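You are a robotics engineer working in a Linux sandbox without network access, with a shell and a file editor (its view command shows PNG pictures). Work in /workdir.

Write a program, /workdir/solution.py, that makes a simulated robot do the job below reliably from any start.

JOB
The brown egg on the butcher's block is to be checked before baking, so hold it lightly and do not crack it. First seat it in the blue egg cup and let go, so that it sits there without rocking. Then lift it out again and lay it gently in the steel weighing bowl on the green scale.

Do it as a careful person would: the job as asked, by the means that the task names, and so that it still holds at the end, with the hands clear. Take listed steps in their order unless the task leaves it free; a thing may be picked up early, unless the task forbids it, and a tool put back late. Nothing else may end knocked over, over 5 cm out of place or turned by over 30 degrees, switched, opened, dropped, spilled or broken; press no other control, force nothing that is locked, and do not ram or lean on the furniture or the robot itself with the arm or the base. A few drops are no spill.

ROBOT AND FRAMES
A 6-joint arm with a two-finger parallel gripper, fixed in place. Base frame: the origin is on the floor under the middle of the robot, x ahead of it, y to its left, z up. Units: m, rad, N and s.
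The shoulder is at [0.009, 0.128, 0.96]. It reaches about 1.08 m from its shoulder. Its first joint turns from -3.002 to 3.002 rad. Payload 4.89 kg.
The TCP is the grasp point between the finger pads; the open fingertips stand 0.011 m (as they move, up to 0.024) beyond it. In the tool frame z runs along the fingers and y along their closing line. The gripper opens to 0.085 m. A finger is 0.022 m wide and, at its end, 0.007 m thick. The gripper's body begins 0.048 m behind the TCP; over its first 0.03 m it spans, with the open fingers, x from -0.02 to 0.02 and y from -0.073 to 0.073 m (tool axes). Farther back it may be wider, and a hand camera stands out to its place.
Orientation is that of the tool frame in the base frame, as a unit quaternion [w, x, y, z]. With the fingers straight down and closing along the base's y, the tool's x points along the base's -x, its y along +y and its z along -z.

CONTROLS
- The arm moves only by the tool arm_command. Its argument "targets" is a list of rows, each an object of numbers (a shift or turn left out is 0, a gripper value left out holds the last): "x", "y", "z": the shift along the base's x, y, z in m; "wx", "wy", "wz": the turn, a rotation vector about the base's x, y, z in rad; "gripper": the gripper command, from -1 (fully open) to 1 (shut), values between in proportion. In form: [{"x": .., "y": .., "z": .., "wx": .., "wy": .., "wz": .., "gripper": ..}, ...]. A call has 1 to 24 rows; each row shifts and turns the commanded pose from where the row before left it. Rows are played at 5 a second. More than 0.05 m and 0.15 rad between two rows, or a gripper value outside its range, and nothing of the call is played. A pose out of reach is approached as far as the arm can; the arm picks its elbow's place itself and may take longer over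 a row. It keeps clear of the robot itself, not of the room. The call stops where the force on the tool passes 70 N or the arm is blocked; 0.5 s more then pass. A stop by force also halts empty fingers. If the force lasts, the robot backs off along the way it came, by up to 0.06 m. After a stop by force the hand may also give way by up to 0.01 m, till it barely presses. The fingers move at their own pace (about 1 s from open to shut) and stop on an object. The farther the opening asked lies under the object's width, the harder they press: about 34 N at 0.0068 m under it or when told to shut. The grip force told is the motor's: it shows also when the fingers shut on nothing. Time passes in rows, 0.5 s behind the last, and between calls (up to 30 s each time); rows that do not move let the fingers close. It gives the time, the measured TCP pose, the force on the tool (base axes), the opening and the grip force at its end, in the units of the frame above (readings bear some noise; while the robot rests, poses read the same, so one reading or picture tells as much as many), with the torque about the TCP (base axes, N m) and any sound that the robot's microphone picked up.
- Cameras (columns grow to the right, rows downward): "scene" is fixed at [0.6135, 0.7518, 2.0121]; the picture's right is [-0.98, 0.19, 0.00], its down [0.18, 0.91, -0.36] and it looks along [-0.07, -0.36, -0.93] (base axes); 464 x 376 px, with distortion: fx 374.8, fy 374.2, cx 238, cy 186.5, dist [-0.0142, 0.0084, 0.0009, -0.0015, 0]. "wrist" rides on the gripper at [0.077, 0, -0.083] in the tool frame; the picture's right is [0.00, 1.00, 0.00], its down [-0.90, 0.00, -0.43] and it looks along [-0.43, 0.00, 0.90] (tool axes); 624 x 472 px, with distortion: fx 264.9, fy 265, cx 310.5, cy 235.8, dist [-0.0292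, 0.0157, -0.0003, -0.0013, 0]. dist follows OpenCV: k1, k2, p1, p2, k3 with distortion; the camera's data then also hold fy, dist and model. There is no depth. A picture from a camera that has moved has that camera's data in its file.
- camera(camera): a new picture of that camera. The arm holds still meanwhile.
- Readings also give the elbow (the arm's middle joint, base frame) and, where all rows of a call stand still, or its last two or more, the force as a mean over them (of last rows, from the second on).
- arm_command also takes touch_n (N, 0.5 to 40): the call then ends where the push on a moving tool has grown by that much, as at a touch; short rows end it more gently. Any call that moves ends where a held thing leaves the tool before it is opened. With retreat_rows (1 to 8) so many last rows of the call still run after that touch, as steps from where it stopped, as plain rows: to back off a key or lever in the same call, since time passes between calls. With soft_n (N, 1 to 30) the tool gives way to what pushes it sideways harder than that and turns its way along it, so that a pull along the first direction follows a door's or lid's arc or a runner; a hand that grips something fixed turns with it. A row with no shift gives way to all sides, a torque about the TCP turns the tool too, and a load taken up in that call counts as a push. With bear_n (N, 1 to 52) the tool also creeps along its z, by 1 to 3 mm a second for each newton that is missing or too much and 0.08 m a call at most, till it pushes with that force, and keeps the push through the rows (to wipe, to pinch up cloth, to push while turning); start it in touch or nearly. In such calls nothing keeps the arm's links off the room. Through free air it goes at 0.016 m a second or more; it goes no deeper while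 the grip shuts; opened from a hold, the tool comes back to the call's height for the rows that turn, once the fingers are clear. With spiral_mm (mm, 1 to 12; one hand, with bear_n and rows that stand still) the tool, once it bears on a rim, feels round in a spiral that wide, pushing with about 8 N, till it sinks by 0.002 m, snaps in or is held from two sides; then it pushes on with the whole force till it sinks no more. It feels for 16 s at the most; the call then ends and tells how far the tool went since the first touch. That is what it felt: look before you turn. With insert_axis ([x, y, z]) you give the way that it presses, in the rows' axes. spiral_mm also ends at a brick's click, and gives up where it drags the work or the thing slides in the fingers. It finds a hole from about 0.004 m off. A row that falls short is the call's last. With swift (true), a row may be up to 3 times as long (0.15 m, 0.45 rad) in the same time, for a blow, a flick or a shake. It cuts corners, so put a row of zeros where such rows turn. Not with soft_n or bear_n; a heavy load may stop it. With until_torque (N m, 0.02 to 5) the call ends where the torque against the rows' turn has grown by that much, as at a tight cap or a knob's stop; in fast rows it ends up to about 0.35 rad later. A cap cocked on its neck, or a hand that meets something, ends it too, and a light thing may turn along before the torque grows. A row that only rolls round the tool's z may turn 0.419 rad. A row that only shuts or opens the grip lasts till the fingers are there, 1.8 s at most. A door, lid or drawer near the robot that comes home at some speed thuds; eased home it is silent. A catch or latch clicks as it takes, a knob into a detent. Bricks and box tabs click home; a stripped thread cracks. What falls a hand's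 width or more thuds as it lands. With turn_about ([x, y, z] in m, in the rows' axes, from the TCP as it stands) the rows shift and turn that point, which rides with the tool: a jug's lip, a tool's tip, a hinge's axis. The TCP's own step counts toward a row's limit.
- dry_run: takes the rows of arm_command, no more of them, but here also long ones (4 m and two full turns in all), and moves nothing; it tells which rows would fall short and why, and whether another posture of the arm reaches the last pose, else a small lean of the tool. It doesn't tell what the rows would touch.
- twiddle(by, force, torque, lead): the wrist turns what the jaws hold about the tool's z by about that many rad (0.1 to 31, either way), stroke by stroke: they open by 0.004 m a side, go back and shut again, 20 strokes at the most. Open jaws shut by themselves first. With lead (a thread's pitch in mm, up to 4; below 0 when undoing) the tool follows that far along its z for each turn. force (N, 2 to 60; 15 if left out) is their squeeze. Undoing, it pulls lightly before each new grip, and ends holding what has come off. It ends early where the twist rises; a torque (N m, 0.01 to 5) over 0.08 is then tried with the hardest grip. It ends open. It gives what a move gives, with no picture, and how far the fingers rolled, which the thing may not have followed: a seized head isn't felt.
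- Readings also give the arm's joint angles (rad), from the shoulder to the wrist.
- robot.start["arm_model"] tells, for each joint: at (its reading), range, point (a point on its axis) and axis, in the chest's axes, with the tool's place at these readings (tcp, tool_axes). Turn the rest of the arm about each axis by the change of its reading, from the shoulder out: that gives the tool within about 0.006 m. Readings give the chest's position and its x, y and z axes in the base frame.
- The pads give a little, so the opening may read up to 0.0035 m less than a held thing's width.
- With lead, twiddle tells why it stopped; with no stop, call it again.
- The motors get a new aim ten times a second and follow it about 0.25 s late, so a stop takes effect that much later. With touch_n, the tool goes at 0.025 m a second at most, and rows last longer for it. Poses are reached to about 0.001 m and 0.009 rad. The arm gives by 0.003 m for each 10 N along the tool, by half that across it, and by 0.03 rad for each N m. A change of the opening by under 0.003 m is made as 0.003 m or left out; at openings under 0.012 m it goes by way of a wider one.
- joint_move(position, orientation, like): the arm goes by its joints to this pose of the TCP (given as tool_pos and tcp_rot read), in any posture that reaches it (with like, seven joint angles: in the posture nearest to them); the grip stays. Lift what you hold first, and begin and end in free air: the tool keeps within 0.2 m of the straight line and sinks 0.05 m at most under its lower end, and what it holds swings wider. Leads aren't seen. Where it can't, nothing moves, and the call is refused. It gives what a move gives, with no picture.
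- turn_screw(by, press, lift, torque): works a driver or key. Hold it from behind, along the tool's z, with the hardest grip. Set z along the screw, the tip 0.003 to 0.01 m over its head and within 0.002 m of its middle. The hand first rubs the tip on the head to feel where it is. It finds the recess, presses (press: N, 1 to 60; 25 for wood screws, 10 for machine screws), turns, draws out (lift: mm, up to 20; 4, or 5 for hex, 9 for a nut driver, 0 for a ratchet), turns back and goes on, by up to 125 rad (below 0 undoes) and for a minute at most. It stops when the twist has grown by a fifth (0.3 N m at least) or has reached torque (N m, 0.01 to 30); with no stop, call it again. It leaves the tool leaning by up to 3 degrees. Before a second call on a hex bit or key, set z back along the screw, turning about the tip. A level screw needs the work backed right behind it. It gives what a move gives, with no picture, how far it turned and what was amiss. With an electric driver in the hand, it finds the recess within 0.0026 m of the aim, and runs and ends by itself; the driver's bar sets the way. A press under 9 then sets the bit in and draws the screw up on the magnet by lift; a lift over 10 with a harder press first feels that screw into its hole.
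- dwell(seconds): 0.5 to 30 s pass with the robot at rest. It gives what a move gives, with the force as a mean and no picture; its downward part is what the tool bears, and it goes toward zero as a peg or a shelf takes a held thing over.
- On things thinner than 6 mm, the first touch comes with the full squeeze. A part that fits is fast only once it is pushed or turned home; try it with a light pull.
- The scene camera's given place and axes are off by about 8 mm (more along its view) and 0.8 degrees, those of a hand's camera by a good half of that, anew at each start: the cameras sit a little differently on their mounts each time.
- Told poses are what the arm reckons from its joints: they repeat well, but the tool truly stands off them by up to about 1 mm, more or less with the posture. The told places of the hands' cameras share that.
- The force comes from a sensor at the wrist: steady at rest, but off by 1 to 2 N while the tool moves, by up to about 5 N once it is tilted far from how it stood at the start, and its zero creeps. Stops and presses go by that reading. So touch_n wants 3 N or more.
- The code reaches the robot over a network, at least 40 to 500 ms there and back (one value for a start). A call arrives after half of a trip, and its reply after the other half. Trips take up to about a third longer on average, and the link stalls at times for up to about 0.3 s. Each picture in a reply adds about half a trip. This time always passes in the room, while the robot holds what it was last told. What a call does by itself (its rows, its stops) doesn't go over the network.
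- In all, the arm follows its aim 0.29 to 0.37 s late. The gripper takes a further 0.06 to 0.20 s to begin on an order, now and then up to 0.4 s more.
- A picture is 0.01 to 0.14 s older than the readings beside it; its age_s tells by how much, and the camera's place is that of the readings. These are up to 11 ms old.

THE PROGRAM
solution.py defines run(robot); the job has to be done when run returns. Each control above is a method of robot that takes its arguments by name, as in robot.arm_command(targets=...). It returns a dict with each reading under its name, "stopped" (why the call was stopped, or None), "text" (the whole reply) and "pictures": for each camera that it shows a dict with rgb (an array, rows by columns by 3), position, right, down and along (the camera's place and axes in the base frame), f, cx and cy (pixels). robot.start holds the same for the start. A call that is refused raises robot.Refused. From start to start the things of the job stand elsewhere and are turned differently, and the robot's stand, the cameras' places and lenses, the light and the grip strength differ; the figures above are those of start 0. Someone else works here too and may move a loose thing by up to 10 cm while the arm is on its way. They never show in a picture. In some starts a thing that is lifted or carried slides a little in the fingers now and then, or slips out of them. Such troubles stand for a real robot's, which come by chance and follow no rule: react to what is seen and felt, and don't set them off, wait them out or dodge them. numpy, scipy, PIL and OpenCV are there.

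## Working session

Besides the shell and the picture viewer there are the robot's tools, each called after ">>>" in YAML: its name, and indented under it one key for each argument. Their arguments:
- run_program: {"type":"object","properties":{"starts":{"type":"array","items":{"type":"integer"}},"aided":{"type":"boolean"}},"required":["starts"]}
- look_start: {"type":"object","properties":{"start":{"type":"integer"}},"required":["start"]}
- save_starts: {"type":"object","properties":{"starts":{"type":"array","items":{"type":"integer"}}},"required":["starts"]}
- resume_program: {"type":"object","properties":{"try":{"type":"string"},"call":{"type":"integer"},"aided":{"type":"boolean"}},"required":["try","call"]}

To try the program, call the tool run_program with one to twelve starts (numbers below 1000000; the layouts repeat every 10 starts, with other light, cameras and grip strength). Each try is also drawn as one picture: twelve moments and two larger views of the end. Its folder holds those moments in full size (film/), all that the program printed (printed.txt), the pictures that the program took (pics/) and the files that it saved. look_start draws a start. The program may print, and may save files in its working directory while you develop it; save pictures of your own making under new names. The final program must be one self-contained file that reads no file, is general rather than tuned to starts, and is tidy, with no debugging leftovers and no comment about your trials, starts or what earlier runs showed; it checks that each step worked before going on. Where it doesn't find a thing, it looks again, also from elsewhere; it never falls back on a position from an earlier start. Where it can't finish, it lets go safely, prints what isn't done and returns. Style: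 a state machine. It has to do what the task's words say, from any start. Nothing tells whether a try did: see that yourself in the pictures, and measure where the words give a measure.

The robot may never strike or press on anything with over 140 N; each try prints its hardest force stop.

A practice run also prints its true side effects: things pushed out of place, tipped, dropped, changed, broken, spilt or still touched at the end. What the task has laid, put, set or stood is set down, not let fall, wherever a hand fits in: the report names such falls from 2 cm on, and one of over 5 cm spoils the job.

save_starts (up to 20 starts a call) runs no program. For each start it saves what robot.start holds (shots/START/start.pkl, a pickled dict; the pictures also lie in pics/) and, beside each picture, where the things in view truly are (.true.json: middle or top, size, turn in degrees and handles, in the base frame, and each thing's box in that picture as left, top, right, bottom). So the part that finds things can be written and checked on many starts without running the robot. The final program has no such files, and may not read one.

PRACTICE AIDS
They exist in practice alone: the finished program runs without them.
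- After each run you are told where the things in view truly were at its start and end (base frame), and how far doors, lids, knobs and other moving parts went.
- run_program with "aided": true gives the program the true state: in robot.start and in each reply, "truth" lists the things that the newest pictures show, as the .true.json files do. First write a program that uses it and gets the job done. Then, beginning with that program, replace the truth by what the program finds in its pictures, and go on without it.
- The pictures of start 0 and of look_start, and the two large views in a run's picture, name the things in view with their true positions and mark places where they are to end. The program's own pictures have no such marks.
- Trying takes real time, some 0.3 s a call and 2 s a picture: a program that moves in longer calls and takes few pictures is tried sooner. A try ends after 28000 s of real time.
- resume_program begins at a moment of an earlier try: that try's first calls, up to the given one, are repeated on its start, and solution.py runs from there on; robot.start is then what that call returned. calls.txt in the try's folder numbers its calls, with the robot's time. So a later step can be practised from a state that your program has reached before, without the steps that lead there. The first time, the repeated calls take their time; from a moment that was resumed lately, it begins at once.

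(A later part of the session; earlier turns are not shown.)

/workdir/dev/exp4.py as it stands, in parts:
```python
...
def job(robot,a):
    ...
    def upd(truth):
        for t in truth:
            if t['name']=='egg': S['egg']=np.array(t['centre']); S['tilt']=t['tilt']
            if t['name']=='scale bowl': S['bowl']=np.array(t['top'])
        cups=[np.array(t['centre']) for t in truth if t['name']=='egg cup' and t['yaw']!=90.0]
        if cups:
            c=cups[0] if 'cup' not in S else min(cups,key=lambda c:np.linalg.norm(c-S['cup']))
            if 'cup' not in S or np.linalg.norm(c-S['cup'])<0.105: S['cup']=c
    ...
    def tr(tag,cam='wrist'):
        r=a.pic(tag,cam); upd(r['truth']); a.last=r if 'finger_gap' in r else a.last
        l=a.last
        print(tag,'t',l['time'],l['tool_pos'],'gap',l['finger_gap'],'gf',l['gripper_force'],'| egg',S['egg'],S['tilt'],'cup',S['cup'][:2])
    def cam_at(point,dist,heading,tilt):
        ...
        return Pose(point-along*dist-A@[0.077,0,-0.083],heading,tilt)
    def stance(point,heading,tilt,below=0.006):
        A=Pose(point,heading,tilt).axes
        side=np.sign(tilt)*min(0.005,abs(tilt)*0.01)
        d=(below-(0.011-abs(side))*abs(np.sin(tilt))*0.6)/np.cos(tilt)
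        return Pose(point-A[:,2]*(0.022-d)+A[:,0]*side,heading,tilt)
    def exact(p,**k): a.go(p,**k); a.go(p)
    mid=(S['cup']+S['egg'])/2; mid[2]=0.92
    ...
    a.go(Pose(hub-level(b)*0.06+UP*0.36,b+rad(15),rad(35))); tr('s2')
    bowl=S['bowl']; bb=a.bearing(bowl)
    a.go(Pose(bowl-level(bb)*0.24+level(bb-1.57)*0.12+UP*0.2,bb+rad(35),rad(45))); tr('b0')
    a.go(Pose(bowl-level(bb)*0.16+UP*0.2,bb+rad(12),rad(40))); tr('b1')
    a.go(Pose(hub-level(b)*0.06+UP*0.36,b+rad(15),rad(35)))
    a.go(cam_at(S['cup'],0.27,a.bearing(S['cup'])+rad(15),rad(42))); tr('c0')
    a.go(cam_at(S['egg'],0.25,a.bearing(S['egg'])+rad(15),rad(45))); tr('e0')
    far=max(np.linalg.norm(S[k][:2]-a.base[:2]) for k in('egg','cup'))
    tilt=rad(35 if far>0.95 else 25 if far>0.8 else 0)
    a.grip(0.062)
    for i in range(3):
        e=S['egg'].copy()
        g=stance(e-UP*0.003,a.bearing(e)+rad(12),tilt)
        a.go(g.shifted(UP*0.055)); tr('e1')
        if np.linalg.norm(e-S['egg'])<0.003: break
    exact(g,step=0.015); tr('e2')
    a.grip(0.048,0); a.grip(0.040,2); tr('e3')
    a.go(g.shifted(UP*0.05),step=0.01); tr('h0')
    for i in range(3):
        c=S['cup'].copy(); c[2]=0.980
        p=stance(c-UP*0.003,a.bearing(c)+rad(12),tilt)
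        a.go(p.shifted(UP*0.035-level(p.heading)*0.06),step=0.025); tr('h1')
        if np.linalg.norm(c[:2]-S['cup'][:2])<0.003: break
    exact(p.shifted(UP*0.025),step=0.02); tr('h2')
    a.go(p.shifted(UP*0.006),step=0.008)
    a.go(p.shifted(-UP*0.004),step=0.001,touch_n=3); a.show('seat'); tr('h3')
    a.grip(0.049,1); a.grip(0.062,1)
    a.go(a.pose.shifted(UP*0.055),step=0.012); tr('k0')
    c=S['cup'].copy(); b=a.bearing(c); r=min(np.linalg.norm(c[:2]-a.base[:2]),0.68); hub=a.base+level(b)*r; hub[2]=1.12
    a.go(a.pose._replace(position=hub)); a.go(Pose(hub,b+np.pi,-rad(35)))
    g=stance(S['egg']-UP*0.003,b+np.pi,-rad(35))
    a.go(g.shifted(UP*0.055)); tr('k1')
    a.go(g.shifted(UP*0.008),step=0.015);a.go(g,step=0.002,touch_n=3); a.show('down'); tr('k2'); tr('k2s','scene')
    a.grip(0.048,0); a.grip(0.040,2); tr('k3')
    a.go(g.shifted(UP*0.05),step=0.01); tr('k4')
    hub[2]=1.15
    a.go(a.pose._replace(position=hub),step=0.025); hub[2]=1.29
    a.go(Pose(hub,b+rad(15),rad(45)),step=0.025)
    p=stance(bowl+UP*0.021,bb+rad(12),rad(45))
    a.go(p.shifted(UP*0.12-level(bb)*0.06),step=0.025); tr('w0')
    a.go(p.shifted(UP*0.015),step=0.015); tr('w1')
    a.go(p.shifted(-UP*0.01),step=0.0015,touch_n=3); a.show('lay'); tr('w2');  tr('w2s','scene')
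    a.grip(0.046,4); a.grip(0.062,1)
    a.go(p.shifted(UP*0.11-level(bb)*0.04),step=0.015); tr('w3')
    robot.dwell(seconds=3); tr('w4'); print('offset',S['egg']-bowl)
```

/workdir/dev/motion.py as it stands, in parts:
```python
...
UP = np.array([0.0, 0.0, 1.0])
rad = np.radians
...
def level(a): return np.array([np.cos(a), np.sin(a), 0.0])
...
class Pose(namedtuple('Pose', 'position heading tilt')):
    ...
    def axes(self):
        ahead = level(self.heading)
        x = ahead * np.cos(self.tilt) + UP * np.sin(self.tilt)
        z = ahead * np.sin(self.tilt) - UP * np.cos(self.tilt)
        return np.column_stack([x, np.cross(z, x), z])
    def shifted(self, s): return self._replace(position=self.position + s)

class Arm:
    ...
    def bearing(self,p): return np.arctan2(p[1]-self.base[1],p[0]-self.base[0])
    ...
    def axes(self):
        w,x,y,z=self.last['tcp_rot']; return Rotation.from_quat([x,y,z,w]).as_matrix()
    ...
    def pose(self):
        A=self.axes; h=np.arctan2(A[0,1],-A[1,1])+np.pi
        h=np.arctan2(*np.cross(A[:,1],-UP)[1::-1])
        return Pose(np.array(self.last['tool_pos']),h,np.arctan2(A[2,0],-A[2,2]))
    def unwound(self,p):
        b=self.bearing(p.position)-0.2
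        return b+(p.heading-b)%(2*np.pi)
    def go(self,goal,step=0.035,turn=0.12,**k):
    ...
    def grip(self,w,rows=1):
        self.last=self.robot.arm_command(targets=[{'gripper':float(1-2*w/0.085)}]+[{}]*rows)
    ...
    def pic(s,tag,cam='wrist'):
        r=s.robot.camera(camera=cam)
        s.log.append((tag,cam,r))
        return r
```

```bash
cd /workdir/runs; d=$(ls -td */ | head -1); echo $d; cut -c1-140 $d/out.txt
```

```text
007_start27/
0 71.4 [0.9253, 0.204, 1.0427] tilt -35 0.0427 16.5 [ 4. -0. 15.] 0 [0.475, 0.665, 1.14] [1.7, -2.7, -1.1] 
s 73.2 [0.857, 0.1874, 1.0783] tilt -35 0.0427 16.6 [ 3.  0. 15.] 1 [0.475, 0.665, 1.14] [0.9, -3.2, -1.6] 
s 74.8 [0.7909, 0.1726, 1.1139] tilt -35 0.042 14.4 [ 2.  1. 16.] 2 [0.475, 0.665, 1.14] [1.1, -2.1, -0.5] 
s 77.1 [0.7216, 0.1563, 1.1501] tilt -35 0.0413 15.4 [ 3.  1. 18.] 2 [0.475, 0.665, 1.14] [1.3, -2.9, -1.1] 
s 78.6 [0.7212, 0.1556, 1.1657] tilt -26 0.0413 15.2 [ 4.  1. 18.] 10 [0.475, 0.665, 1.14] [0.3, -2.9, -1.5] 
s 80.1 [0.7219, 0.1562, 1.182] tilt -17 0.0413 15.7 [ 3.  1. 18.] 19 [0.475, 0.665, 1.14] [0.8, -1.3, -1.4] 
s 82.1 [0.7212, 0.1562, 1.1961] tilt -9 0.0409 26.9 [ 4.  0. 19.] 28 [0.475, 0.665, 1.14] [-0.3, -1.6, -0.7] 
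s 83.7 [0.7217, 0.1569, 1.2127] tilt 1 0.0458 0.6 [  459. -4223. 61211.] 37 [0.475, 0.665, 1.14] [0.2, -0.4, 0.8] stopped in row 4: the held
s 85.1 [0.7224, 0.1562, 1.228] tilt 10 0.0409 0.0 [-10379.  -4271.  60339.] 37 [0.475, 0.665, 1.14] [0.6, -0.8, -0.1] 
s 86.6 [0.7218, 0.1561, 1.2432] tilt 18 0.0409 0.1 [-20677.  -4512.  57625.] 37 [0.475, 0.665, 1.14] [1.5, -1.3, 1.0] 
s 88.1 [0.7215, 0.1562, 1.2587] tilt 27 0.0409 0.0 [-30718.  -3360.  53062.] 37 [0.475, 0.665, 1.14] [1.8, -2.2, 0.5] 
s 89.5 [0.7218, 0.1565, 1.2742] tilt 36 0.0409 0.0 [-39339.  -2514.  47101.] 37 [0.475, 0.665, 1.14] [1.4, -2.0, 0.8] 
s 91.0 [0.7213, 0.1561, 1.2905] tilt 45 0.0409 0.1 [-46245.  -1103.  40430.] 37 [0.475, 0.665, 1.14] [1.2, -2.5, -0.4] 
s 93.5 [0.628, 0.306, 1.2929] tilt 45 0.0409 0.0 [-46209.  -2149.  40427.] 37 [0.475, 0.665, 1.14] [2.4, -2.2, 0.2] 
s 96.0 [0.5335, 0.4568, 1.2941] tilt 45 0.0409 0.0 [-45571.  -2601.  41115.] 37 [0.475, 0.665, 1.14] [2.3, -2.4, 0.7] 
s 98.4 [0.4406, 0.6061, 1.2962] tilt 45 0.0409 0.1 [-45350.  -3409.  41299.] 37 [0.475, 0.665, 1.14] [2.1, -2.0, 1.4] 
w1 101.1 [0.4728, 0.6575, 1.1922] tilt 45 0.0409 0.0 [-45624.  -3045.  40875.] 37 [0.475, 0.665, 1.14] [3.0, -1.3, 1.9] 
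lay 105.5 [0.4724, 0.657, 1.1675] tilt 45 0.0409 0.0 [-45196.  -3230.  41296.] 37 [0.475, 0.665, 1.141] [2.3, -1.1, 2.6] 
dwell 107.0 [0.4724, 0.657, 1.1676] tilt 45 0.0409 0.1 [-45196.  -3230.  41297.] 37 [0.475, 0.665, 1.141] [2.0, -0.9, 2.3] 
o1 108.9 [0.4724, 0.657, 1.1677] tilt 45 0.0455 0.0 [-45044.  -3271.  41460.] 37 [0.475, 0.665, 1.141] [2.9, -0.8, 2.3] 
o2 110.4 [0.4724, 0.6571, 1.1678] tilt 45 0.0626 0.1 [-44983.  -3207.  41531.] 37 [0.475, 0.665, 1.141] [2.5, -0.5, 2.4] 
s 111.6 [0.4679, 0.6506, 1.1909] tilt 45 0.0626 0.1 [-45062.  -3698.  41438.] 37 [0.474, 0.662, 1.14] [2.3, -0.9, 1.2] 
s 112.9 [0.4643, 0.643, 1.2153] tilt 45 0.0626 0.1 [-45360.  -3525.  41162.] 37 [0.474, 0.662, 1.14] [2.4, -1.6, 0.7] 
s 114.2 [0.4594, 0.6366, 1.2387] tilt 45 0.0626 0.0 [-45260.  -2907.  41354.] 37 [0.474, 0.662, 1.14] [2.3, -1.0, 1.6] 
s 115.5 [0.4548, 0.6299, 1.2634] tilt 45 0.0626 0.2 [-45057.  -3581.  41558.] 37 [0.474, 0.662, 1.14] [2.7, -1.2, 1.6] 
s 116.7 [0.4517, 0.6234, 1.2869] tilt 45 0.0626 0.1 [-45334.  -3456.  41301.] 37 [0.474, 0.662, 1.14] [2.7, -1.4, 1.9] 
```

```bash
cd /workdir/dev; cat > exp6.py <<'EOF'

def run(robot):
    sys.stdout=open('out.txt','w',buffering=1)
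    a=Arm(robot)
    a.last=robot.dwell(seconds=0.5)
    def tr(tag,pic=False):
        T=robot.camera(camera='wrist')['truth'] if pic else a.last['truth']
        e=[t for t in T if t['name']=='egg']; b=[t for t in T if t['name']=='scale bowl']
        l=a.last
        d=a.axes.T@(np.array(e[0]['centre'])-l['tool_pos'])*1000 if e else None
        print(tag,l['time'],l['tool_pos'],'tilt %.0f'%np.degrees(a.pose.tilt),l['finger_gap'],l['gripper_force'],None if d is None else d.round(0),e and e[0]['tilt'],(l['stopped'] or '')[:160])
        if l['stopped'] and 'held' in l['stopped']: raise StopIteration
        return np.array(e[0]['centre']),np.array(b[0]['top'])
    def seg(goal,n,**k):
        p=a.pose; h0=a.unwound(p); h1=a.unwound(goal)
        for s in np.arange(1,n+1)/n:
            a.go(Pose(p.position+s*(goal.position-p.position),h0+s*(h1-h0),p.tilt+s*(goal.tilt-p.tilt)),**k); tr('s')
    try:
        egg,bowl=tr('0',True); bb=a.bearing(bowl); b=a.bearing(egg)
        g=Pose(np.r_[egg[:2],0.9912],b+np.pi,-rad(12)); g=g.shifted(-level(b)*0.003)
        a.go(g.shifted(UP*0.05)); a.go(g,step=0.002,touch_n=3); tr('at')
        a.grip(0.048,0); a.grip(0.036,2); tr('grip')
        a.go(g.shifted(UP*0.05),step=0.01); tr('lift')
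        a.last=robot.dwell(seconds=15); tr('still')
        hub=a.base+level(b)*0.68; hub[2]=1.15
        seg(a.pose._replace(position=hub),3,step=0.025); hub=hub.copy(); hub[2]=1.29
        seg(Pose(hub,b+rad(15),rad(40)),6,step=0.025)
        A=Pose(0,bb+rad(12),rad(40)); p=A._replace(position=bowl+UP*0.021-A.axes[:,2]*0.017+A.axes[:,0]*0.005)
        seg(p.shifted(UP*0.12-level(bb)*0.06),3,step=0.025)
    except StopIteration: pass
EOF
cat motion.py exp6.py > ../solution.py; grep -n camera ../runs/006_start27/calls.txt | sed -n 14,18p
```

```text
34:34 45.4 s camera
38:38 50.1 s camera
43:43 61.5 s camera
46:46 65.0 s camera
47:47 65.1 s camera
```

>>> resume_program:
  try: "006_start27"
  call: 43
  aided: true

```text
start 27: the program ran to its end; ended at 116 s after 21 calls; force stops 0; side effects: hen egg is still touched; picture: runs/008_start27/film.png
truly, at the start (base frame, m): egg middle [0.646, 0.295, 0.948], turned 112.0 degrees; egg cup middle [0.931, 0.205, 0.944], turned -126.0 degrees; scale bowl top [0.475, 0.665, 1.14], turned 98.0 degrees; dark green cloth middle [0.47, 0.388, 0.961], its own corners [[0.533, 0.272, 0.923], [0.577, 0.484, 0.975], [0.428, 0.513, 0.943], [0.37, 0.304, 0.926]], 84% lying open; steel weighing bowl middle [0.475, 0.665, 1.172], turned 98.0 degrees
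truly, at the end (base frame, m): egg middle [0.444, 0.616, 1.288], turned -30.0 degrees; egg cup middle [0.931, 0.205, 0.944], turned -125.0 degrees; scale bowl top [0.475, 0.665, 1.14], turned 98.0 degrees; steel weighing bowl middle [0.475, 0.665, 1.172], turned 98.0 degrees; green kitchen scale middle [0.474, 0.665, 1.011], turned 98.0 degrees; processor lid middle [0.485, 0.885, 1.234], turned 70.0 degrees; group lock lever middle [0.708, 0.719, 1.2], turned to 0.3 degrees (shut 0.0, open 80.0); processor bowl middle [0.478, 0.867, 1.114], turned 70.0 degrees; processor whisk middle [0.485, 0.885, 1.099], turned to 0.0 degrees (shut 0.0, open 360.0); brown-handled portafilter middle [0.808, 0.807, 1.248], turned 119.0 degrees; clear food box lid middle [0.5, 0.435, 0.968], turned 78.0 degrees; flapjack middle [0.484, 0.496, 0.937], turned 81.0 degrees; flapjack middle [0.539, 0.484, 0.937], turned 78.0 degrees; espresso mode dial middle [0.81, 0.694, 1.167], turned to 0.0 degrees (shut 0.0, open 120.0); dark green cloth middle [0.47, 0.388, 0.961], its own corners [[0.533, 0.272, 0.923], [0.577, 0.484, 0.975], [0.428, 0.513, 0.943], [0.37, 0.304, 0.926]], 84% lying open; clear food box middle [0.5, 0.435, 0.944], turned 78.0 degrees
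truly, parts that move: scale cradle slides from -3 (shut) to 18 (open) mm: 0 at the start, 0 to 0 on the way, 0 at the end; group lock lever turns from 0 (shut) to 80 (open) degrees: 0.3 at the start, 0.3 to 0.3 on the way, 0.3 at the end; processor whisk turns from 0 (shut) to 360 (open) degrees: 0 at the start, 0 to 0 on the way, 0 at the end; espresso mode dial turns from 0 (shut) to 120 (open) degrees: 0 at the start, 0 to 0 on the way, 0 at the end
```

```bash
cd /workdir/runs; d=$(ls -td */ | head -1); echo $d; cut -c1-240 $d/out.txt
```

```text
008_start27/
0 62.6 [0.9259, 0.2042, 1.0474] tilt -35 0.0619 0.0 [35. -0. 59.] 0 
at 70.8 [0.9281, 0.204, 0.9912] tilt -12 0.0619 0.0 [-0.  0. 13.] 0 
grip 73.8 [0.9281, 0.2041, 0.9915] tilt -12 0.0423 24.5 [-0.  0. 13.] 0 
lift 75.7 [0.9282, 0.2043, 1.0406] tilt -12 0.0423 23.6 [-0.  0. 13.] 1 
still 91.3 [0.9282, 0.2042, 1.0407] tilt -12 0.0423 24.2 [-0.  0. 13.] 1 
s 92.9 [0.8594, 0.188, 1.0771] tilt -12 0.0423 23.2 [-0.  0. 12.] 1 
s 94.6 [0.791, 0.1724, 1.1138] tilt -12 0.0423 22.8 [ 1.  0. 12.] 2 
s 96.3 [0.7213, 0.1549, 1.1499] tilt -12 0.0416 22.5 [ 2. -0. 12.] 3 
s 98.1 [0.7213, 0.1553, 1.1735] tilt -3 0.0416 21.9 [ 2.  0. 11.] 8 
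s 100.6 [0.7209, 0.1553, 1.1967] tilt 5 0.0416 16.6 [ 1.  1. 12.] 15 
s 102.5 [0.7213, 0.1548, 1.2199] tilt 14 0.0413 15.9 [ 1.  0. 13.] 25 
s 104.4 [0.722, 0.1552, 1.2435] tilt 23 0.0413 16.0 [ 1.  0. 12.] 33 
s 106.2 [0.7222, 0.1559, 1.2665] tilt 31 0.0413 15.5 [ 1. -0. 13.] 42 
s 108.1 [0.7218, 0.1563, 1.2902] tilt 40 0.0413 15.1 [ 1. -0. 13.] 51 
s 110.6 [0.6279, 0.3068, 1.2923] tilt 40 0.0413 15.5 [ 2.  0. 12.] 51 
s 113.0 [0.5347, 0.4572, 1.2948] tilt 40 0.0413 15.4 [ 2.  0. 13.] 51 
s 115.5 [0.4411, 0.6072, 1.2966] tilt 40 0.0413 15.2 [ 2. -0. 13.] 51 
```

```bash
cd /workdir/dev
python3 - <<'EOF'
s=open('exp4.py').read()
s=s.replace("r=a.pic(tag,cam); upd(r['truth']); a.last=r if 'finger_gap' in r else a.last","r=a.pic(tag,cam); upd(r['truth']); r['read']={k:v for k,v in a.last.items() if k!='pictures'}")
s=s.replace("'| egg',S['egg'],S['tilt'],'cup',S['cup'][:2])","'| egg',S['egg'],S['tilt'],'cup',S['cup'][:2],'in',(a.axes.T@(S['egg']-l['tool_pos'])*1000).round(0))")
i=s.index("    def stance"); j=s.index("    def exact")
s=s[:i]+'''    def stance(point,heading,tilt,below=0.008):
        A=Pose(point,heading,tilt).axes
        side=np.sign(tilt)*min(0.004,abs(tilt)*0.008)
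        d=(below-(0.011-abs(side))*abs(np.sin(tilt)))/np.cos(tilt)
        return Pose(point-A[:,2]*(0.022-d)+A[:,0]*side*1,heading,tilt)
    def carry(goal,n,**k):
        p=a.pose; h0=a.unwound(p); h1=a.unwound(goal)
        for s in np.arange(1,n+1)/n:
            a.go(Pose(p.position+s*(goal.position-p.position),h0+s*(h1-h0),p.tilt+s*(goal.tilt-p.tilt)),**k)
            upd(a.last['truth']); l=a.last
            print('  c',l['time'],l['tool_pos'],l['finger_gap'],l['gripper_force'],S['tilt'],'in',(a.axes.T@(S['egg']-l['tool_pos'])*1000).round(0),(l['stopped'] or '')[:100])
'''+s[j:]
s=s.replace("tilt=rad(35 if far>0.95 else 25 if far>0.8 else 0)","tilt=rad(32 if far>0.95 else 15 if far>0.85 else 0)")
s=s.replace("a.grip(0.040,2)","a.grip(0.039,2)")
s=s.replace("a.go(p.shifted(UP*0.035-level(p.heading)*0.06),step=0.025); tr('h1')","carry(p.shifted(UP*0.035-level(p.heading)*0.06),2,step=0.025); tr('h1')")
i=s.index("    c=S['cup'].copy(); b=a.bearing(c)"); j=s.index("    a.go(g.shifted(UP*0.055)); tr('k1')")
s=s[:i]+'''    c=S['cup'].copy(); b=a.bearing(c); d=np.linalg.norm(c[:2]-a.base[:2]); r=min(d,0.68); hub=a.base+level(b)*r; hub[2]=1.12
    h2=b+np.pi if d>0.76 else b+rad(12)
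    if d>0.76: a.go(a.pose._replace(position=hub)); a.go(Pose(hub,h2,-rad(15)))
    g=stance(np.r_[S['egg'][:2],0.977],h2,-rad(15))
'''+s[j:]
s=s.replace("a.go(a.pose._replace(position=hub),step=0.025); hub[2]=1.29","carry(a.pose._replace(position=hub.copy()),2,step=0.025); hub[2]=1.29")
s=s.replace("a.go(Pose(hub,b+rad(15),rad(45)),step=0.025)","carry(Pose(hub,b+rad(15),rad(40)),3,step=0.025)")
s=s.replace("p=stance(bowl+UP*0.021,bb+rad(12),rad(45))","p=Pose(0,bb+rad(12),rad(40)); p=p._replace(position=bowl+UP*0.023+level(p.heading)*0.014-p.axes[:,2]*0.012)")
s=s.replace("a.go(p.shifted(UP*0.12-level(bb)*0.06),step=0.025); tr('w0')","carry(p.shifted(UP*0.12-level(bb)*0.07),3,step=0.025); tr('w0')")
open('exp7.py','w').write(s)
EOF
cat motion.py exp7.py > ../solution.py
cat > inhand.py <<'EOF'
import sys,re,glob
for f in sorted(glob.glob(f'/workdir/runs/{sys.argv[1]}_start*/out.txt')):
    s=f.split('/')[3][9:]+': '
    for l in open(f):
        w=l.split()
        m=re.search(r"in \[ *(\S+) +(\S+) +(\S+?) *\]",l)
        if w[0] in('e3','h0','h1','h2','h3','k3','k4','w0','w1'):
            s+='%s %d,%d %.0fN %s|'%(w[0],float(m[1]),float(m[3]),float(w[w.index('gf')+1]),w[w.index('gap')+1][3:])
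        if w[0]=='offset': s+=l.strip()
    print(s)
EOF
```

```text
(no output)
```

>>> run_program:
  starts: [25,26,27,41,42,43,44,47]
  aided: true

```text
start 25: the program ran to its end; ended at 135 s after 73 calls; force stops 0; side effects: none; picture: runs/009_start25/film.png
truly, at the start (base frame, m): egg middle [0.88, 0.326, 0.948], turned 124.0 degrees; egg cup middle [0.971, 0.086, 0.944], turned 76.0 degrees; scale bowl top [0.475, 0.665, 1.14], turned 98.0 degrees; dark green cloth middle [0.47, 0.389, 0.961], its own corners [[0.533, 0.272, 0.923], [0.576, 0.484, 0.975], [0.428, 0.514, 0.943], [0.37, 0.304, 0.926]], 84% lying open
truly, at the end (base frame, m): egg middle [0.478, 0.67, 1.159], turned -33.0 degrees; egg cup middle [0.971, 0.086, 0.944], turned 76.0 degrees; scale bowl top [0.475, 0.665, 1.14], turned 98.0 degrees; steel weighing bowl middle [0.475, 0.665, 1.171], turned 98.0 degrees; processor lid middle [0.485, 0.885, 1.234], turned 70.0 degrees; group lock lever middle [0.708, 0.72, 1.2], turned to 0.3 degrees (shut 0.0, open 80.0); processor bowl middle [0.478, 0.867, 1.114], turned 70.0 degrees; processor whisk middle [0.485, 0.885, 1.099], turned to 0.0 degrees (shut 0.0, open 360.0); brown-handled portafilter middle [0.808, 0.808, 1.248], turned 119.0 degrees; flapjack middle [0.484, 0.496, 0.937], turned 81.0 degrees; clear food box lid middle [0.5, 0.435, 0.968], turned 78.0 degrees; espresso mode dial middle [0.81, 0.694, 1.167], turned to 0.0 degrees (shut 0.0, open 120.0); flapjack middle [0.539, 0.484, 0.937], turned 78.0 degrees; food processor middle [0.485, 0.885, 0.99], turned 70.0 degrees; food processor dial middle [0.564, 0.856, 0.978], turned to 0.0 degrees (shut 0.0, open 120.0); espresso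 machine middle [0.77, 0.815, 1.085], turned 47.0 degrees
truly, parts that move: group lock lever turns from 0 (shut) to 80 (open) degrees: 0.3 at the start, 0.3 to 0.3 on the way, 0.3 at the end; processor whisk turns from 0 (shut) to 360 (open) degrees: 0 at the start, 0 to 0 on the way, 0 at the end; espresso mode dial turns from 0 (shut) to 120 (open) degrees: 0 at the start, 0 to 0 on the way, 0 at the end; food processor dial turns from 0 (shut) to 120 (open) degrees: 0 at the start, 0 to 0 on the way, 0 at the end

start 26: the program ran to its end; ended at 111 s after 70 calls; force stops 0; side effects: none; picture: runs/009_start26/film.png
truly, at the start (base frame, m): egg middle [0.741, 0.29, 0.948], turned -38.0 degrees; egg cup middle [0.549, 0.013, 0.944], turned 62.0 degrees; scale bowl top [0.475, 0.665, 1.14], turned 98.0 degrees; dark green cloth middle [0.47, 0.389, 0.961], its own corners [[0.533, 0.272, 0.923], [0.576, 0.484, 0.975], [0.428, 0.514, 0.943], [0.37, 0.304, 0.926]], 84% lying open
truly, at the end (base frame, m): egg middle [0.476, 0.673, 1.159], turned -34.0 degrees; egg cup middle [0.549, 0.012, 0.944], turned 62.0 degrees; scale bowl top [0.475, 0.665, 1.14], turned 98.0 degrees; steel weighing bowl middle [0.475, 0.665, 1.171], turned 98.0 degrees; processor lid middle [0.485, 0.885, 1.234], turned 70.0 degrees; group lock lever middle [0.708, 0.72, 1.2], turned to 0.3 degrees (shut 0.0, open 80.0); green kitchen scale middle [0.474, 0.665, 1.011], turned 98.0 degrees; processor bowl middle [0.478, 0.867, 1.114], turned 70.0 degrees; processor whisk middle [0.485, 0.885, 1.099], turned to 0.0 degrees (shut 0.0, open 360.0); brown-handled portafilter middle [0.808, 0.808, 1.248], turned 119.0 degrees; flapjack middle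 [0.484, 0.496, 0.937], turned 81.0 degrees; clear food box lid middle [0.5, 0.435, 0.968], turned 78.0 degrees; espresso mode dial middle [0.81, 0.694, 1.167], turned to 0.0 degrees (shut 0.0, open 120.0); flapjack middle [0.539, 0.484, 0.937], turned 78.0 degrees; food processor middle [0.485, 0.885, 0.99], turned 70.0 degrees; food processor dial middle [0.564, 0.856, 0.978], turned to 0.0 degrees (shut 0.0, open 120.0)
truly, parts that move: group lock lever turns from 0 (shut) to 80 (open) degrees: 0.3 at the start, 0.3 to 0.3 on the way, 0.3 at the end; processor whisk turns from 0 (shut) to 360 (open) degrees: 0 at the start, 0 to 0 on the way, 0 at the end; espresso mode dial turns from 0 (shut) to 120 (open) degrees: 0 at the start, 0 to 0 on the way, 0 at the end; food processor dial turns from 0 (shut) to 120 (open) degrees: 0 at the start, 0 to 0 on the way, 0 at the end

start 27: the program ran to its end; ended at 107 s after 73 calls; force stops 0; side effects: none; picture: runs/009_start27/film.png
truly, at the start (base frame, m): egg middle [0.646, 0.295, 0.948], turned 112.0 degrees; egg cup middle [0.931, 0.205, 0.944], turned -126.0 degrees; scale bowl top [0.475, 0.665, 1.14], turned 98.0 degrees; dark green cloth middle [0.47, 0.388, 0.961], its own corners [[0.533, 0.272, 0.923], [0.577, 0.484, 0.975], [0.428, 0.513, 0.943], [0.37, 0.304, 0.926]], 84% lying open; steel weighing bowl middle [0.475, 0.665, 1.172], turned 98.0 degrees
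truly, at the end (base frame, m): egg middle [0.464, 0.664, 1.159], turned -2.0 degrees; egg cup middle [0.931, 0.205, 0.944], turned -125.0 degrees; scale bowl top [0.475, 0.665, 1.14], turned 98.0 degrees; steel weighing bowl middle [0.475, 0.665, 1.171], turned 98.0 degrees; processor lid middle [0.485, 0.885, 1.234], turned 70.0 degrees; group lock lever middle [0.708, 0.719, 1.2], turned to 0.3 degrees (shut 0.0, open 80.0); green kitchen scale middle [0.474, 0.665, 1.011], turned 98.0 degrees; processor bowl middle [0.478, 0.867, 1.114], turned 70.0 degrees; processor whisk middle [0.485, 0.885, 1.099], turned to 0.0 degrees (shut 0.0, open 360.0); brown-handled portafilter middle [0.808, 0.807, 1.248], turned 119.0 degrees; flapjack middle [0.484, 0.496, 0.937], turned 81.0 degrees; clear food box lid middle [0.5, 0.435, 0.968], turned 78.0 degrees; espresso mode dial middle [0.81, 0.694, 1.167], turned to 0.0 degrees (shut 0.0, open 120.0); flapjack middle [0.539, 0.484, 0.937], turned 78.0 degrees; food processor middle [0.485, 0.885, 0.99], turned 70.0 degrees; food processor dial middle [0.564, 0.856, 0.978], turned to 0.0 degrees (shut 0.0, open 120.0)
truly, parts that move: group lock lever turns from 0 (shut) to 80 (open) degrees: 0.3 at the start, 0.3 to 0.3 on the way, 0.3 at the end; processor whisk turns from 0 (shut) to 360 (open) degrees: 0 at the start, 0 to 0 on the way, 0 at the end; espresso mode dial turns from 0 (shut) to 120 (open) degrees: 0 at the start, 0 to 0 on the way, 0 at the end; food processor dial turns from 0 (shut) to 120 (open) degrees: 0 at the start, 0 to 0 on the way, 0 at the end

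start 41: the program ran to its end; ended at 94 s after 70 calls; force stops 0; side effects: none; picture: runs/009_start41/film.png
truly, at the start (base frame, m): egg middle [0.602, 0.223, 0.948], turned -107.0 degrees; egg cup middle [0.648, 0.34, 0.944], turned 153.0 degrees; scale bowl top [0.375, 0.715, 1.14], turned 98.0 degrees; dark green cloth middle [0.37, 0.438, 0.961], its own corners [[0.433, 0.322, 0.923], [0.477, 0.534, 0.975], [0.328, 0.563, 0.943], [0.27, 0.354, 0.926]], 84% lying open; clear food box lid middle [0.4, 0.485, 0.968], turned 78.0 degrees; steel weighing bowl middle [0.375, 0.715, 1.172], turned 98.0 degrees
truly, at the end (base frame, m): egg middle [0.375, 0.711, 1.159], turned -15.0 degrees; egg cup middle [0.648, 0.341, 0.944], turned 153.0 degrees; scale bowl top [0.375, 0.715, 1.14], turned 98.0 degrees; steel weighing bowl middle [0.375, 0.715, 1.171], turned 98.0 degrees; processor lid middle [0.385, 0.935, 1.234], turned 70.0 degrees; group lock lever middle [0.608, 0.769, 1.2], turned to 0.3 degrees (shut 0.0, open 80.0); processor bowl middle [0.378, 0.917, 1.114], turned 70.0 degrees; processor whisk middle [0.385, 0.935, 1.099], turned to 0.0 degrees (shut 0.0, open 360.0); brown-handled portafilter middle [0.708, 0.857, 1.248], turned 119.0 degrees; flapjack middle [0.384, 0.546, 0.937], turned 81.0 degrees; espresso mode dial middle [0.71, 0.744, 1.167], turned to 0.0 degrees (shut 0.0, open 120.0); clear food box lid middle [0.4, 0.485, 0.968], turned 78.0 degrees; flapjack middle [0.439, 0.534, 0.937], turned 78.0 degrees; food processor middle [0.385, 0.935, 0.99], turned 70.0 degrees; food processor dial middle [0.464, 0.906, 0.978], turned to 0.0 degrees (shut 0.0, open 120.0); espresso machine middle [0.67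, 0.865, 1.085], turned 47.0 degrees
truly, parts that move: scale needle turns from -80 (shut) to 420 (open) degrees: 0 at the start, 0 to 0 on the way, 0 at the end; group lock lever turns from 0 (shut) to 80 (open) degrees: 0.3 at the start, 0.3 to 0.3 on the way, 0.3 at the end; processor whisk turns from 0 (shut) to 360 (open) degrees: 0 at the start, 0 to 0 on the way, 0 at the end; espresso mode dial turns from 0 (shut) to 120 (open) degrees: 0 at the start, 0 to 0 on the way, 0 at the end; food processor dial turns from 0 (shut) to 120 (open) degrees: 0 at the start, 0 to 0 on the way, 0 at the end

start 42: the program ran to its end; ended at 115 s after 70 calls; force stops 0; side effects: none; picture: runs/009_start42/film.png
truly, at the start (base frame, m): egg middle [0.692, 0.492, 0.948], turned -84.0 degrees; egg cup middle [0.574, 0.183, 0.944], turned 39.0 degrees; scale bowl top [0.425, 0.615, 1.14], turned 98.0 degrees
truly, at the end (base frame, m): egg middle [0.424, 0.615, 1.16], turned -28.0 degrees; egg cup middle [0.573, 0.184, 0.944], turned 38.0 degrees; scale bowl top [0.425, 0.615, 1.14], turned 98.0 degrees; steel weighing bowl middle [0.425, 0.615, 1.171], turned 98.0 degrees; processor lid middle [0.435, 0.835, 1.234], turned 70.0 degrees; group lock lever middle [0.658, 0.67, 1.2], turned to 0.3 degrees (shut 0.0, open 80.0); green kitchen scale middle [0.424, 0.615, 1.011], turned 98.0 degrees; processor bowl middle [0.428, 0.817, 1.114], turned 70.0 degrees; processor whisk middle [0.435, 0.835, 1.099], turned to 0.0 degrees (shut 0.0, open 360.0); brown-handled portafilter middle [0.758, 0.757, 1.248], turned 119.0 degrees; clear food box lid middle [0.45, 0.385, 0.968], turned 78.0 degrees; flapjack middle [0.489, 0.434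, 0.937], turned 78.0 degrees; food processor middle [0.435, 0.835, 0.99], turned 70.0 degrees; food processor dial middle [0.514, 0.806, 0.978], turned to 0.0 degrees (shut 0.0, open 120.0); espresso machine middle [0.72, 0.765, 1.085], turned 47.0 degrees; clear food box middle [0.45, 0.385, 0.944], turned 78.0 degrees
truly, parts that move: group lock lever turns from 0 (shut) to 80 (open) degrees: 0.3 at the start, 0.3 to 0.3 on the way, 0.3 at the end; scale cradle slides from -3 (shut) to 18 (open) mm: 0 at the start, 0 to 0 on the way, 0 at the end; scale needle turns from -80 (shut) to 420 (open) degrees: 0 at the start, 0 to 0 on the way, 0 at the end; processor whisk turns from 0 (shut) to 360 (open) degrees: 0 at the start, 0 to 0 on the way, 0 at the end; espresso mode dial turns from 0 (shut) to 120 (open) degrees: 0 at the start, 0 to 0 on the way, 0 at the end; espresso machine drip tray slides from 0 (shut) to 90 (open) mm: 0 at the start, 0 to 0 on the way, 0 at the end; food processor dial turns from 0 (shut) to 120 (open) degrees: 0 at the start, 0 to 0 on the way, 0 at the end

start 43: the program ran to its end; ended at 92 s after 70 calls; force stops 0; side effects: none; picture: runs/009_start43/film.png
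truly, at the start (base frame, m): egg middle [0.759, 0.323, 0.948], turned -155.0 degrees; egg cup middle [0.684, 0.419, 0.944], turned 78.0 degrees; scale bowl top [0.475, 0.715, 1.14], turned 98.0 degrees
truly, at the end (base frame, m): egg middle [0.471, 0.709, 1.159], turned 89.0 degrees; egg cup middle [0.683, 0.419, 0.944], turned 77.0 degrees; scale bowl top [0.475, 0.715, 1.14], turned 98.0 degrees; steel weighing bowl middle [0.475, 0.715, 1.171], turned 98.0 degrees; processor lid middle [0.485, 0.935, 1.234], turned 70.0 degrees; group lock lever middle [0.708, 0.77, 1.2], turned to 0.3 degrees (shut 0.0, open 80.0); green kitchen scale middle [0.474, 0.715, 1.011], turned 98.0 degrees; processor bowl middle [0.478, 0.917, 1.114], turned 70.0 degrees; processor whisk middle [0.485, 0.935, 1.099], turned to 0.0 degrees (shut 0.0, open 360.0); brown-handled portafilter middle [0.808, 0.858, 1.248], turned 119.0 degrees; flapjack middle [0.484, 0.546, 0.937], turned 81.0 degrees; clear food box lid middle [0.5, 0.485, 0.968], turned 78.0 degrees; flapjack middle [0.539, 0.534, 0.937], turned 78.0 degrees; food processor middle [0.485, 0.935, 0.99], turned 70.0 degrees; espresso machine middle [0.77, 0.865, 1.085], turned 47.0 degrees; clear food box middle [0.5, 0.485, 0.944], turned 78.0 degrees
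truly, parts that move: scale cradle slides from -3 (shut) to 18 (open) mm: 0 at the start, 0 to 0 on the way, 0 at the end; group lock lever turns from 0 (shut) to 80 (open) degrees: 0.3 at the start, 0.3 to 0.3 on the way, 0.3 at the end; processor whisk turns from 0 (shut) to 360 (open) degrees: 0 at the start, 0 to 0 on the way, 0 at the end; espresso mode dial turns from 0 (shut) to 120 (open) degrees: 0 at the start, 0 to 0 on the way, 0 at the end

start 44: the program ran to its end; ended at 118 s after 73 calls; force stops 0; side effects: none; picture: runs/009_start44/film.png
truly, at the start (base frame, m): egg middle [0.696, 0.301, 0.948], turned -15.0 degrees; egg cup middle [0.745, 0.421, 0.944], turned 82.0 degrees; scale bowl top [0.475, 0.665, 1.14], turned 98.0 degrees; dark green cloth middle [0.47, 0.388, 0.961], its own corners [[0.533, 0.272, 0.923], [0.577, 0.484, 0.975], [0.428, 0.513, 0.943], [0.37, 0.304, 0.926]], 84% lying open
truly, at the end (base frame, m): egg middle [0.472, 0.665, 1.16], turned 159.0 degrees; egg cup middle [0.745, 0.42, 0.944], turned 81.0 degrees; scale bowl top [0.475, 0.665, 1.14], turned 98.0 degrees; steel weighing bowl middle [0.475, 0.665, 1.171], turned 98.0 degrees; processor lid middle [0.485, 0.885, 1.234], turned 70.0 degrees; group lock lever middle [0.708, 0.719, 1.2], turned to 0.3 degrees (shut 0.0, open 80.0); green kitchen scale middle [0.474, 0.665, 1.011], turned 98.0 degrees; processor bowl middle [0.478, 0.867, 1.114], turned 70.0 degrees; processor whisk middle [0.485, 0.885, 1.099], turned to 0.0 degrees (shut 0.0, open 360.0); brown-handled portafilter middle [0.808, 0.807, 1.248], turned 119.0 degrees; flapjack middle [0.484, 0.496, 0.937], turned 81.0 degrees; clear food box lid middle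 [0.5, 0.435, 0.968], turned 78.0 degrees; flapjack middle [0.539, 0.484, 0.937], turned 78.0 degrees; food processor middle [0.485, 0.885, 0.99], turned 70.0 degrees; food processor dial middle [0.564, 0.856, 0.978], turned to 0.0 degrees (shut 0.0, open 120.0); espresso machine middle [0.77, 0.815, 1.085], turned 47.0 degrees
truly, parts that move: scale cradle slides from -3 (shut) to 18 (open) mm: 0 at the start, 0 to 0 on the way, 0 at the end; espresso mode dial turns from 0 (shut) to 120 (open) degrees: 0 at the start, 0 to 0 on the way, 0 at the end; group lock lever turns from 0 (shut) to 80 (open) degrees: 0.3 at the start, 0.3 to 0.3 on the way, 0.3 at the end; processor whisk turns from 0 (shut) to 360 (open) degrees: 0 at the start, 0 to 0 on the way, 0 at the end; espresso machine drip tray slides from 0 (shut) to 90 (open) mm: 0 at the start, 0 to 0 on the way, 0 at the end; food processor dial turns from 0 (shut) to 120 (open) degrees: 0 at the start, 0 to 0 on the way, 0 at the end

start 47: the program ran to its end; ended at 112 s after 73 calls; force stops 0; side effects: none; picture: runs/009_start47/film.png
truly, at the start (base frame, m): egg middle [0.646, 0.295, 0.948], turned 112.0 degrees; egg cup middle [0.931, 0.205, 0.944], turned -126.0 degrees; scale bowl top [0.475, 0.665, 1.14], turned 98.0 degrees; steel weighing bowl middle [0.475, 0.665, 1.172], turned 98.0 degrees; dark green cloth middle [0.47, 0.388, 0.961], its own corners [[0.533, 0.272, 0.923], [0.577, 0.484, 0.975], [0.428, 0.513, 0.943], [0.37, 0.304, 0.926]], 84% lying open; scale cradle middle [0.475, 0.665, 1.136], slid to 0.0 (shut -0.003, open 0.018); clear food box lid middle [0.5, 0.435, 0.968], turned 78.0 degrees
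truly, at the end (base frame, m): egg middle [0.487, 0.667, 1.16], turned -16.0 degrees; egg cup middle [0.931, 0.205, 0.944], turned -125.0 degrees; scale bowl top [0.475, 0.665, 1.14], turned 98.0 degrees; steel weighing bowl middle [0.475, 0.665, 1.171], turned 98.0 degrees; processor lid middle [0.485, 0.885, 1.234], turned 70.0 degrees; group lock lever middle [0.708, 0.719, 1.2], turned to 0.3 degrees (shut 0.0, open 80.0); green kitchen scale middle [0.474, 0.665, 1.011], turned 98.0 degrees; processor bowl middle [0.478, 0.867, 1.114], turned 70.0 degrees; processor whisk middle [0.485, 0.885, 1.099], turned to 0.0 degrees (shut 0.0, open 360.0); brown-handled portafilter middle [0.808, 0.807, 1.248], turned 119.0 degrees; clear food box lid middle [0.5, 0.435, 0.968], turned 78.0 degrees; espresso mode dial middle [0.81, 0.694, 1.167], turned to 0.0 degrees (shut 0.0, open 120.0); food processor middle [0.485, 0.885, 0.99], turned 70.0 degrees; food processor dial middle [0.564, 0.856, 0.978], turned to 0.0 degrees (shut 0.0, open 120.0); espresso machine middle [0.77, 0.815, 1.085], turned 47.0 degrees; clear food box middle [0.5, 0.435, 0.944], turned 78.0 degrees
truly, parts that move: scale cradle slides from -3 (shut) to 18 (open) mm: 0 at the start, 0 to 0 on the way, 0 at the end; group lock lever turns from 0 (shut) to 80 (open) degrees: 0.3 at the start, 0.3 to 0.3 on the way, 0.3 at the end; processor whisk turns from 0 (shut) to 360 (open) degrees: 0 at the start, 0 to 0 on the way, 0 at the end; espresso mode dial turns from 0 (shut) to 120 (open) degrees: 0 at the start, 0 to 0 on the way, 0 at the end; food processor dial turns from 0 (shut) to 120 (open) degrees: 0 at the start, 0 to 0 on the way, 0 at the end
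```

```bash
cd /workdir/dev; python3 inhand.py 009
```

```text
25: e3 -1,13 17N 429|h0 -1,13 17N 429|h1 -2,12 16N 429|h2 -2,12 16N 429|h3 -2,12 16N 429|k3 2,14 19N 421|k4 2,14 19N 421|w0 4,24 28N 4|w1 5,23 28N 4|offset [0.003 0.005 0.019]
26: e3 0,11 17N 417|h0 0,11 17N 417|h1 0,10 16N 417|h2 0,10 16N 417|h3 0,10 16N 417|k3 1,14 17N 417|k4 2,15 16N 417|w0 4,23 17N 408|w1 4,23 18N 408|offset [0.001 0.008 0.019]
27: e3 -2,13 17N 413|h0 -2,12 17N 413|h1 -2,12 17N 413|h2 -2,13 15N 409|h3 -2,13 15N 409|k3 2,15 17N 423|k4 2,15 16N 423|w0 1,16 15N 42|w1 2,15 16N 42|offset [-0.011 -0.001  0.019]
41: e3 0,11 5N 422|h0 1,10 6N 422|h1 0,10 5N 422|h2 0,10 6N 422|h3 1,10 6N 422|k3 1,13 21N 422|k4 1,13 21N 422|w0 2,13 22N 422|w1 2,13 21N 422|offset [ 0.    -0.004  0.019]
42: e3 -1,11 17N 42|h0 -1,10 17N 42|h1 0,10 17N 42|h2 0,10 17N 42|h3 -1,10 17N 42|k3 0,13 17N 42|k4 0,14 17N 42|w0 0,13 17N 42|w1 -1,14 18N 42|offset [-0.001  0.     0.02 ]
43: e3 -1,11 18N 425|h0 0,11 18N 425|h1 -1,11 17N 425|h2 0,11 18N 425|h3 0,11 18N 425|k3 1,15 19N 425|k4 0,14 18N 425|w0 0,14 18N 425|w1 0,14 18N 425|offset [-0.004 -0.006  0.019]
44: e3 0,11 19N 42|h0 0,11 18N 42|h1 -1,12 18N 416|h2 0,12 18N 416|h3 -1,12 18N 416|k3 1,13 18N 42|k4 1,14 18N 42|w0 2,12 15N 408|w1 1,12 15N 408|offset [-0.003  0.     0.02 ]
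47: e3 -1,14 19N 412|h0 -1,13 19N 412|h1 -1,13 19N 412|h2 -2,12 18N 412|h3 -1,13 18N 412|k3 2,14 19N 428|k4 1,13 19N 428|w0 3,14 19N 428|w1 2,14 18N 428|offset [0.012 0.002 0.02 ]
```

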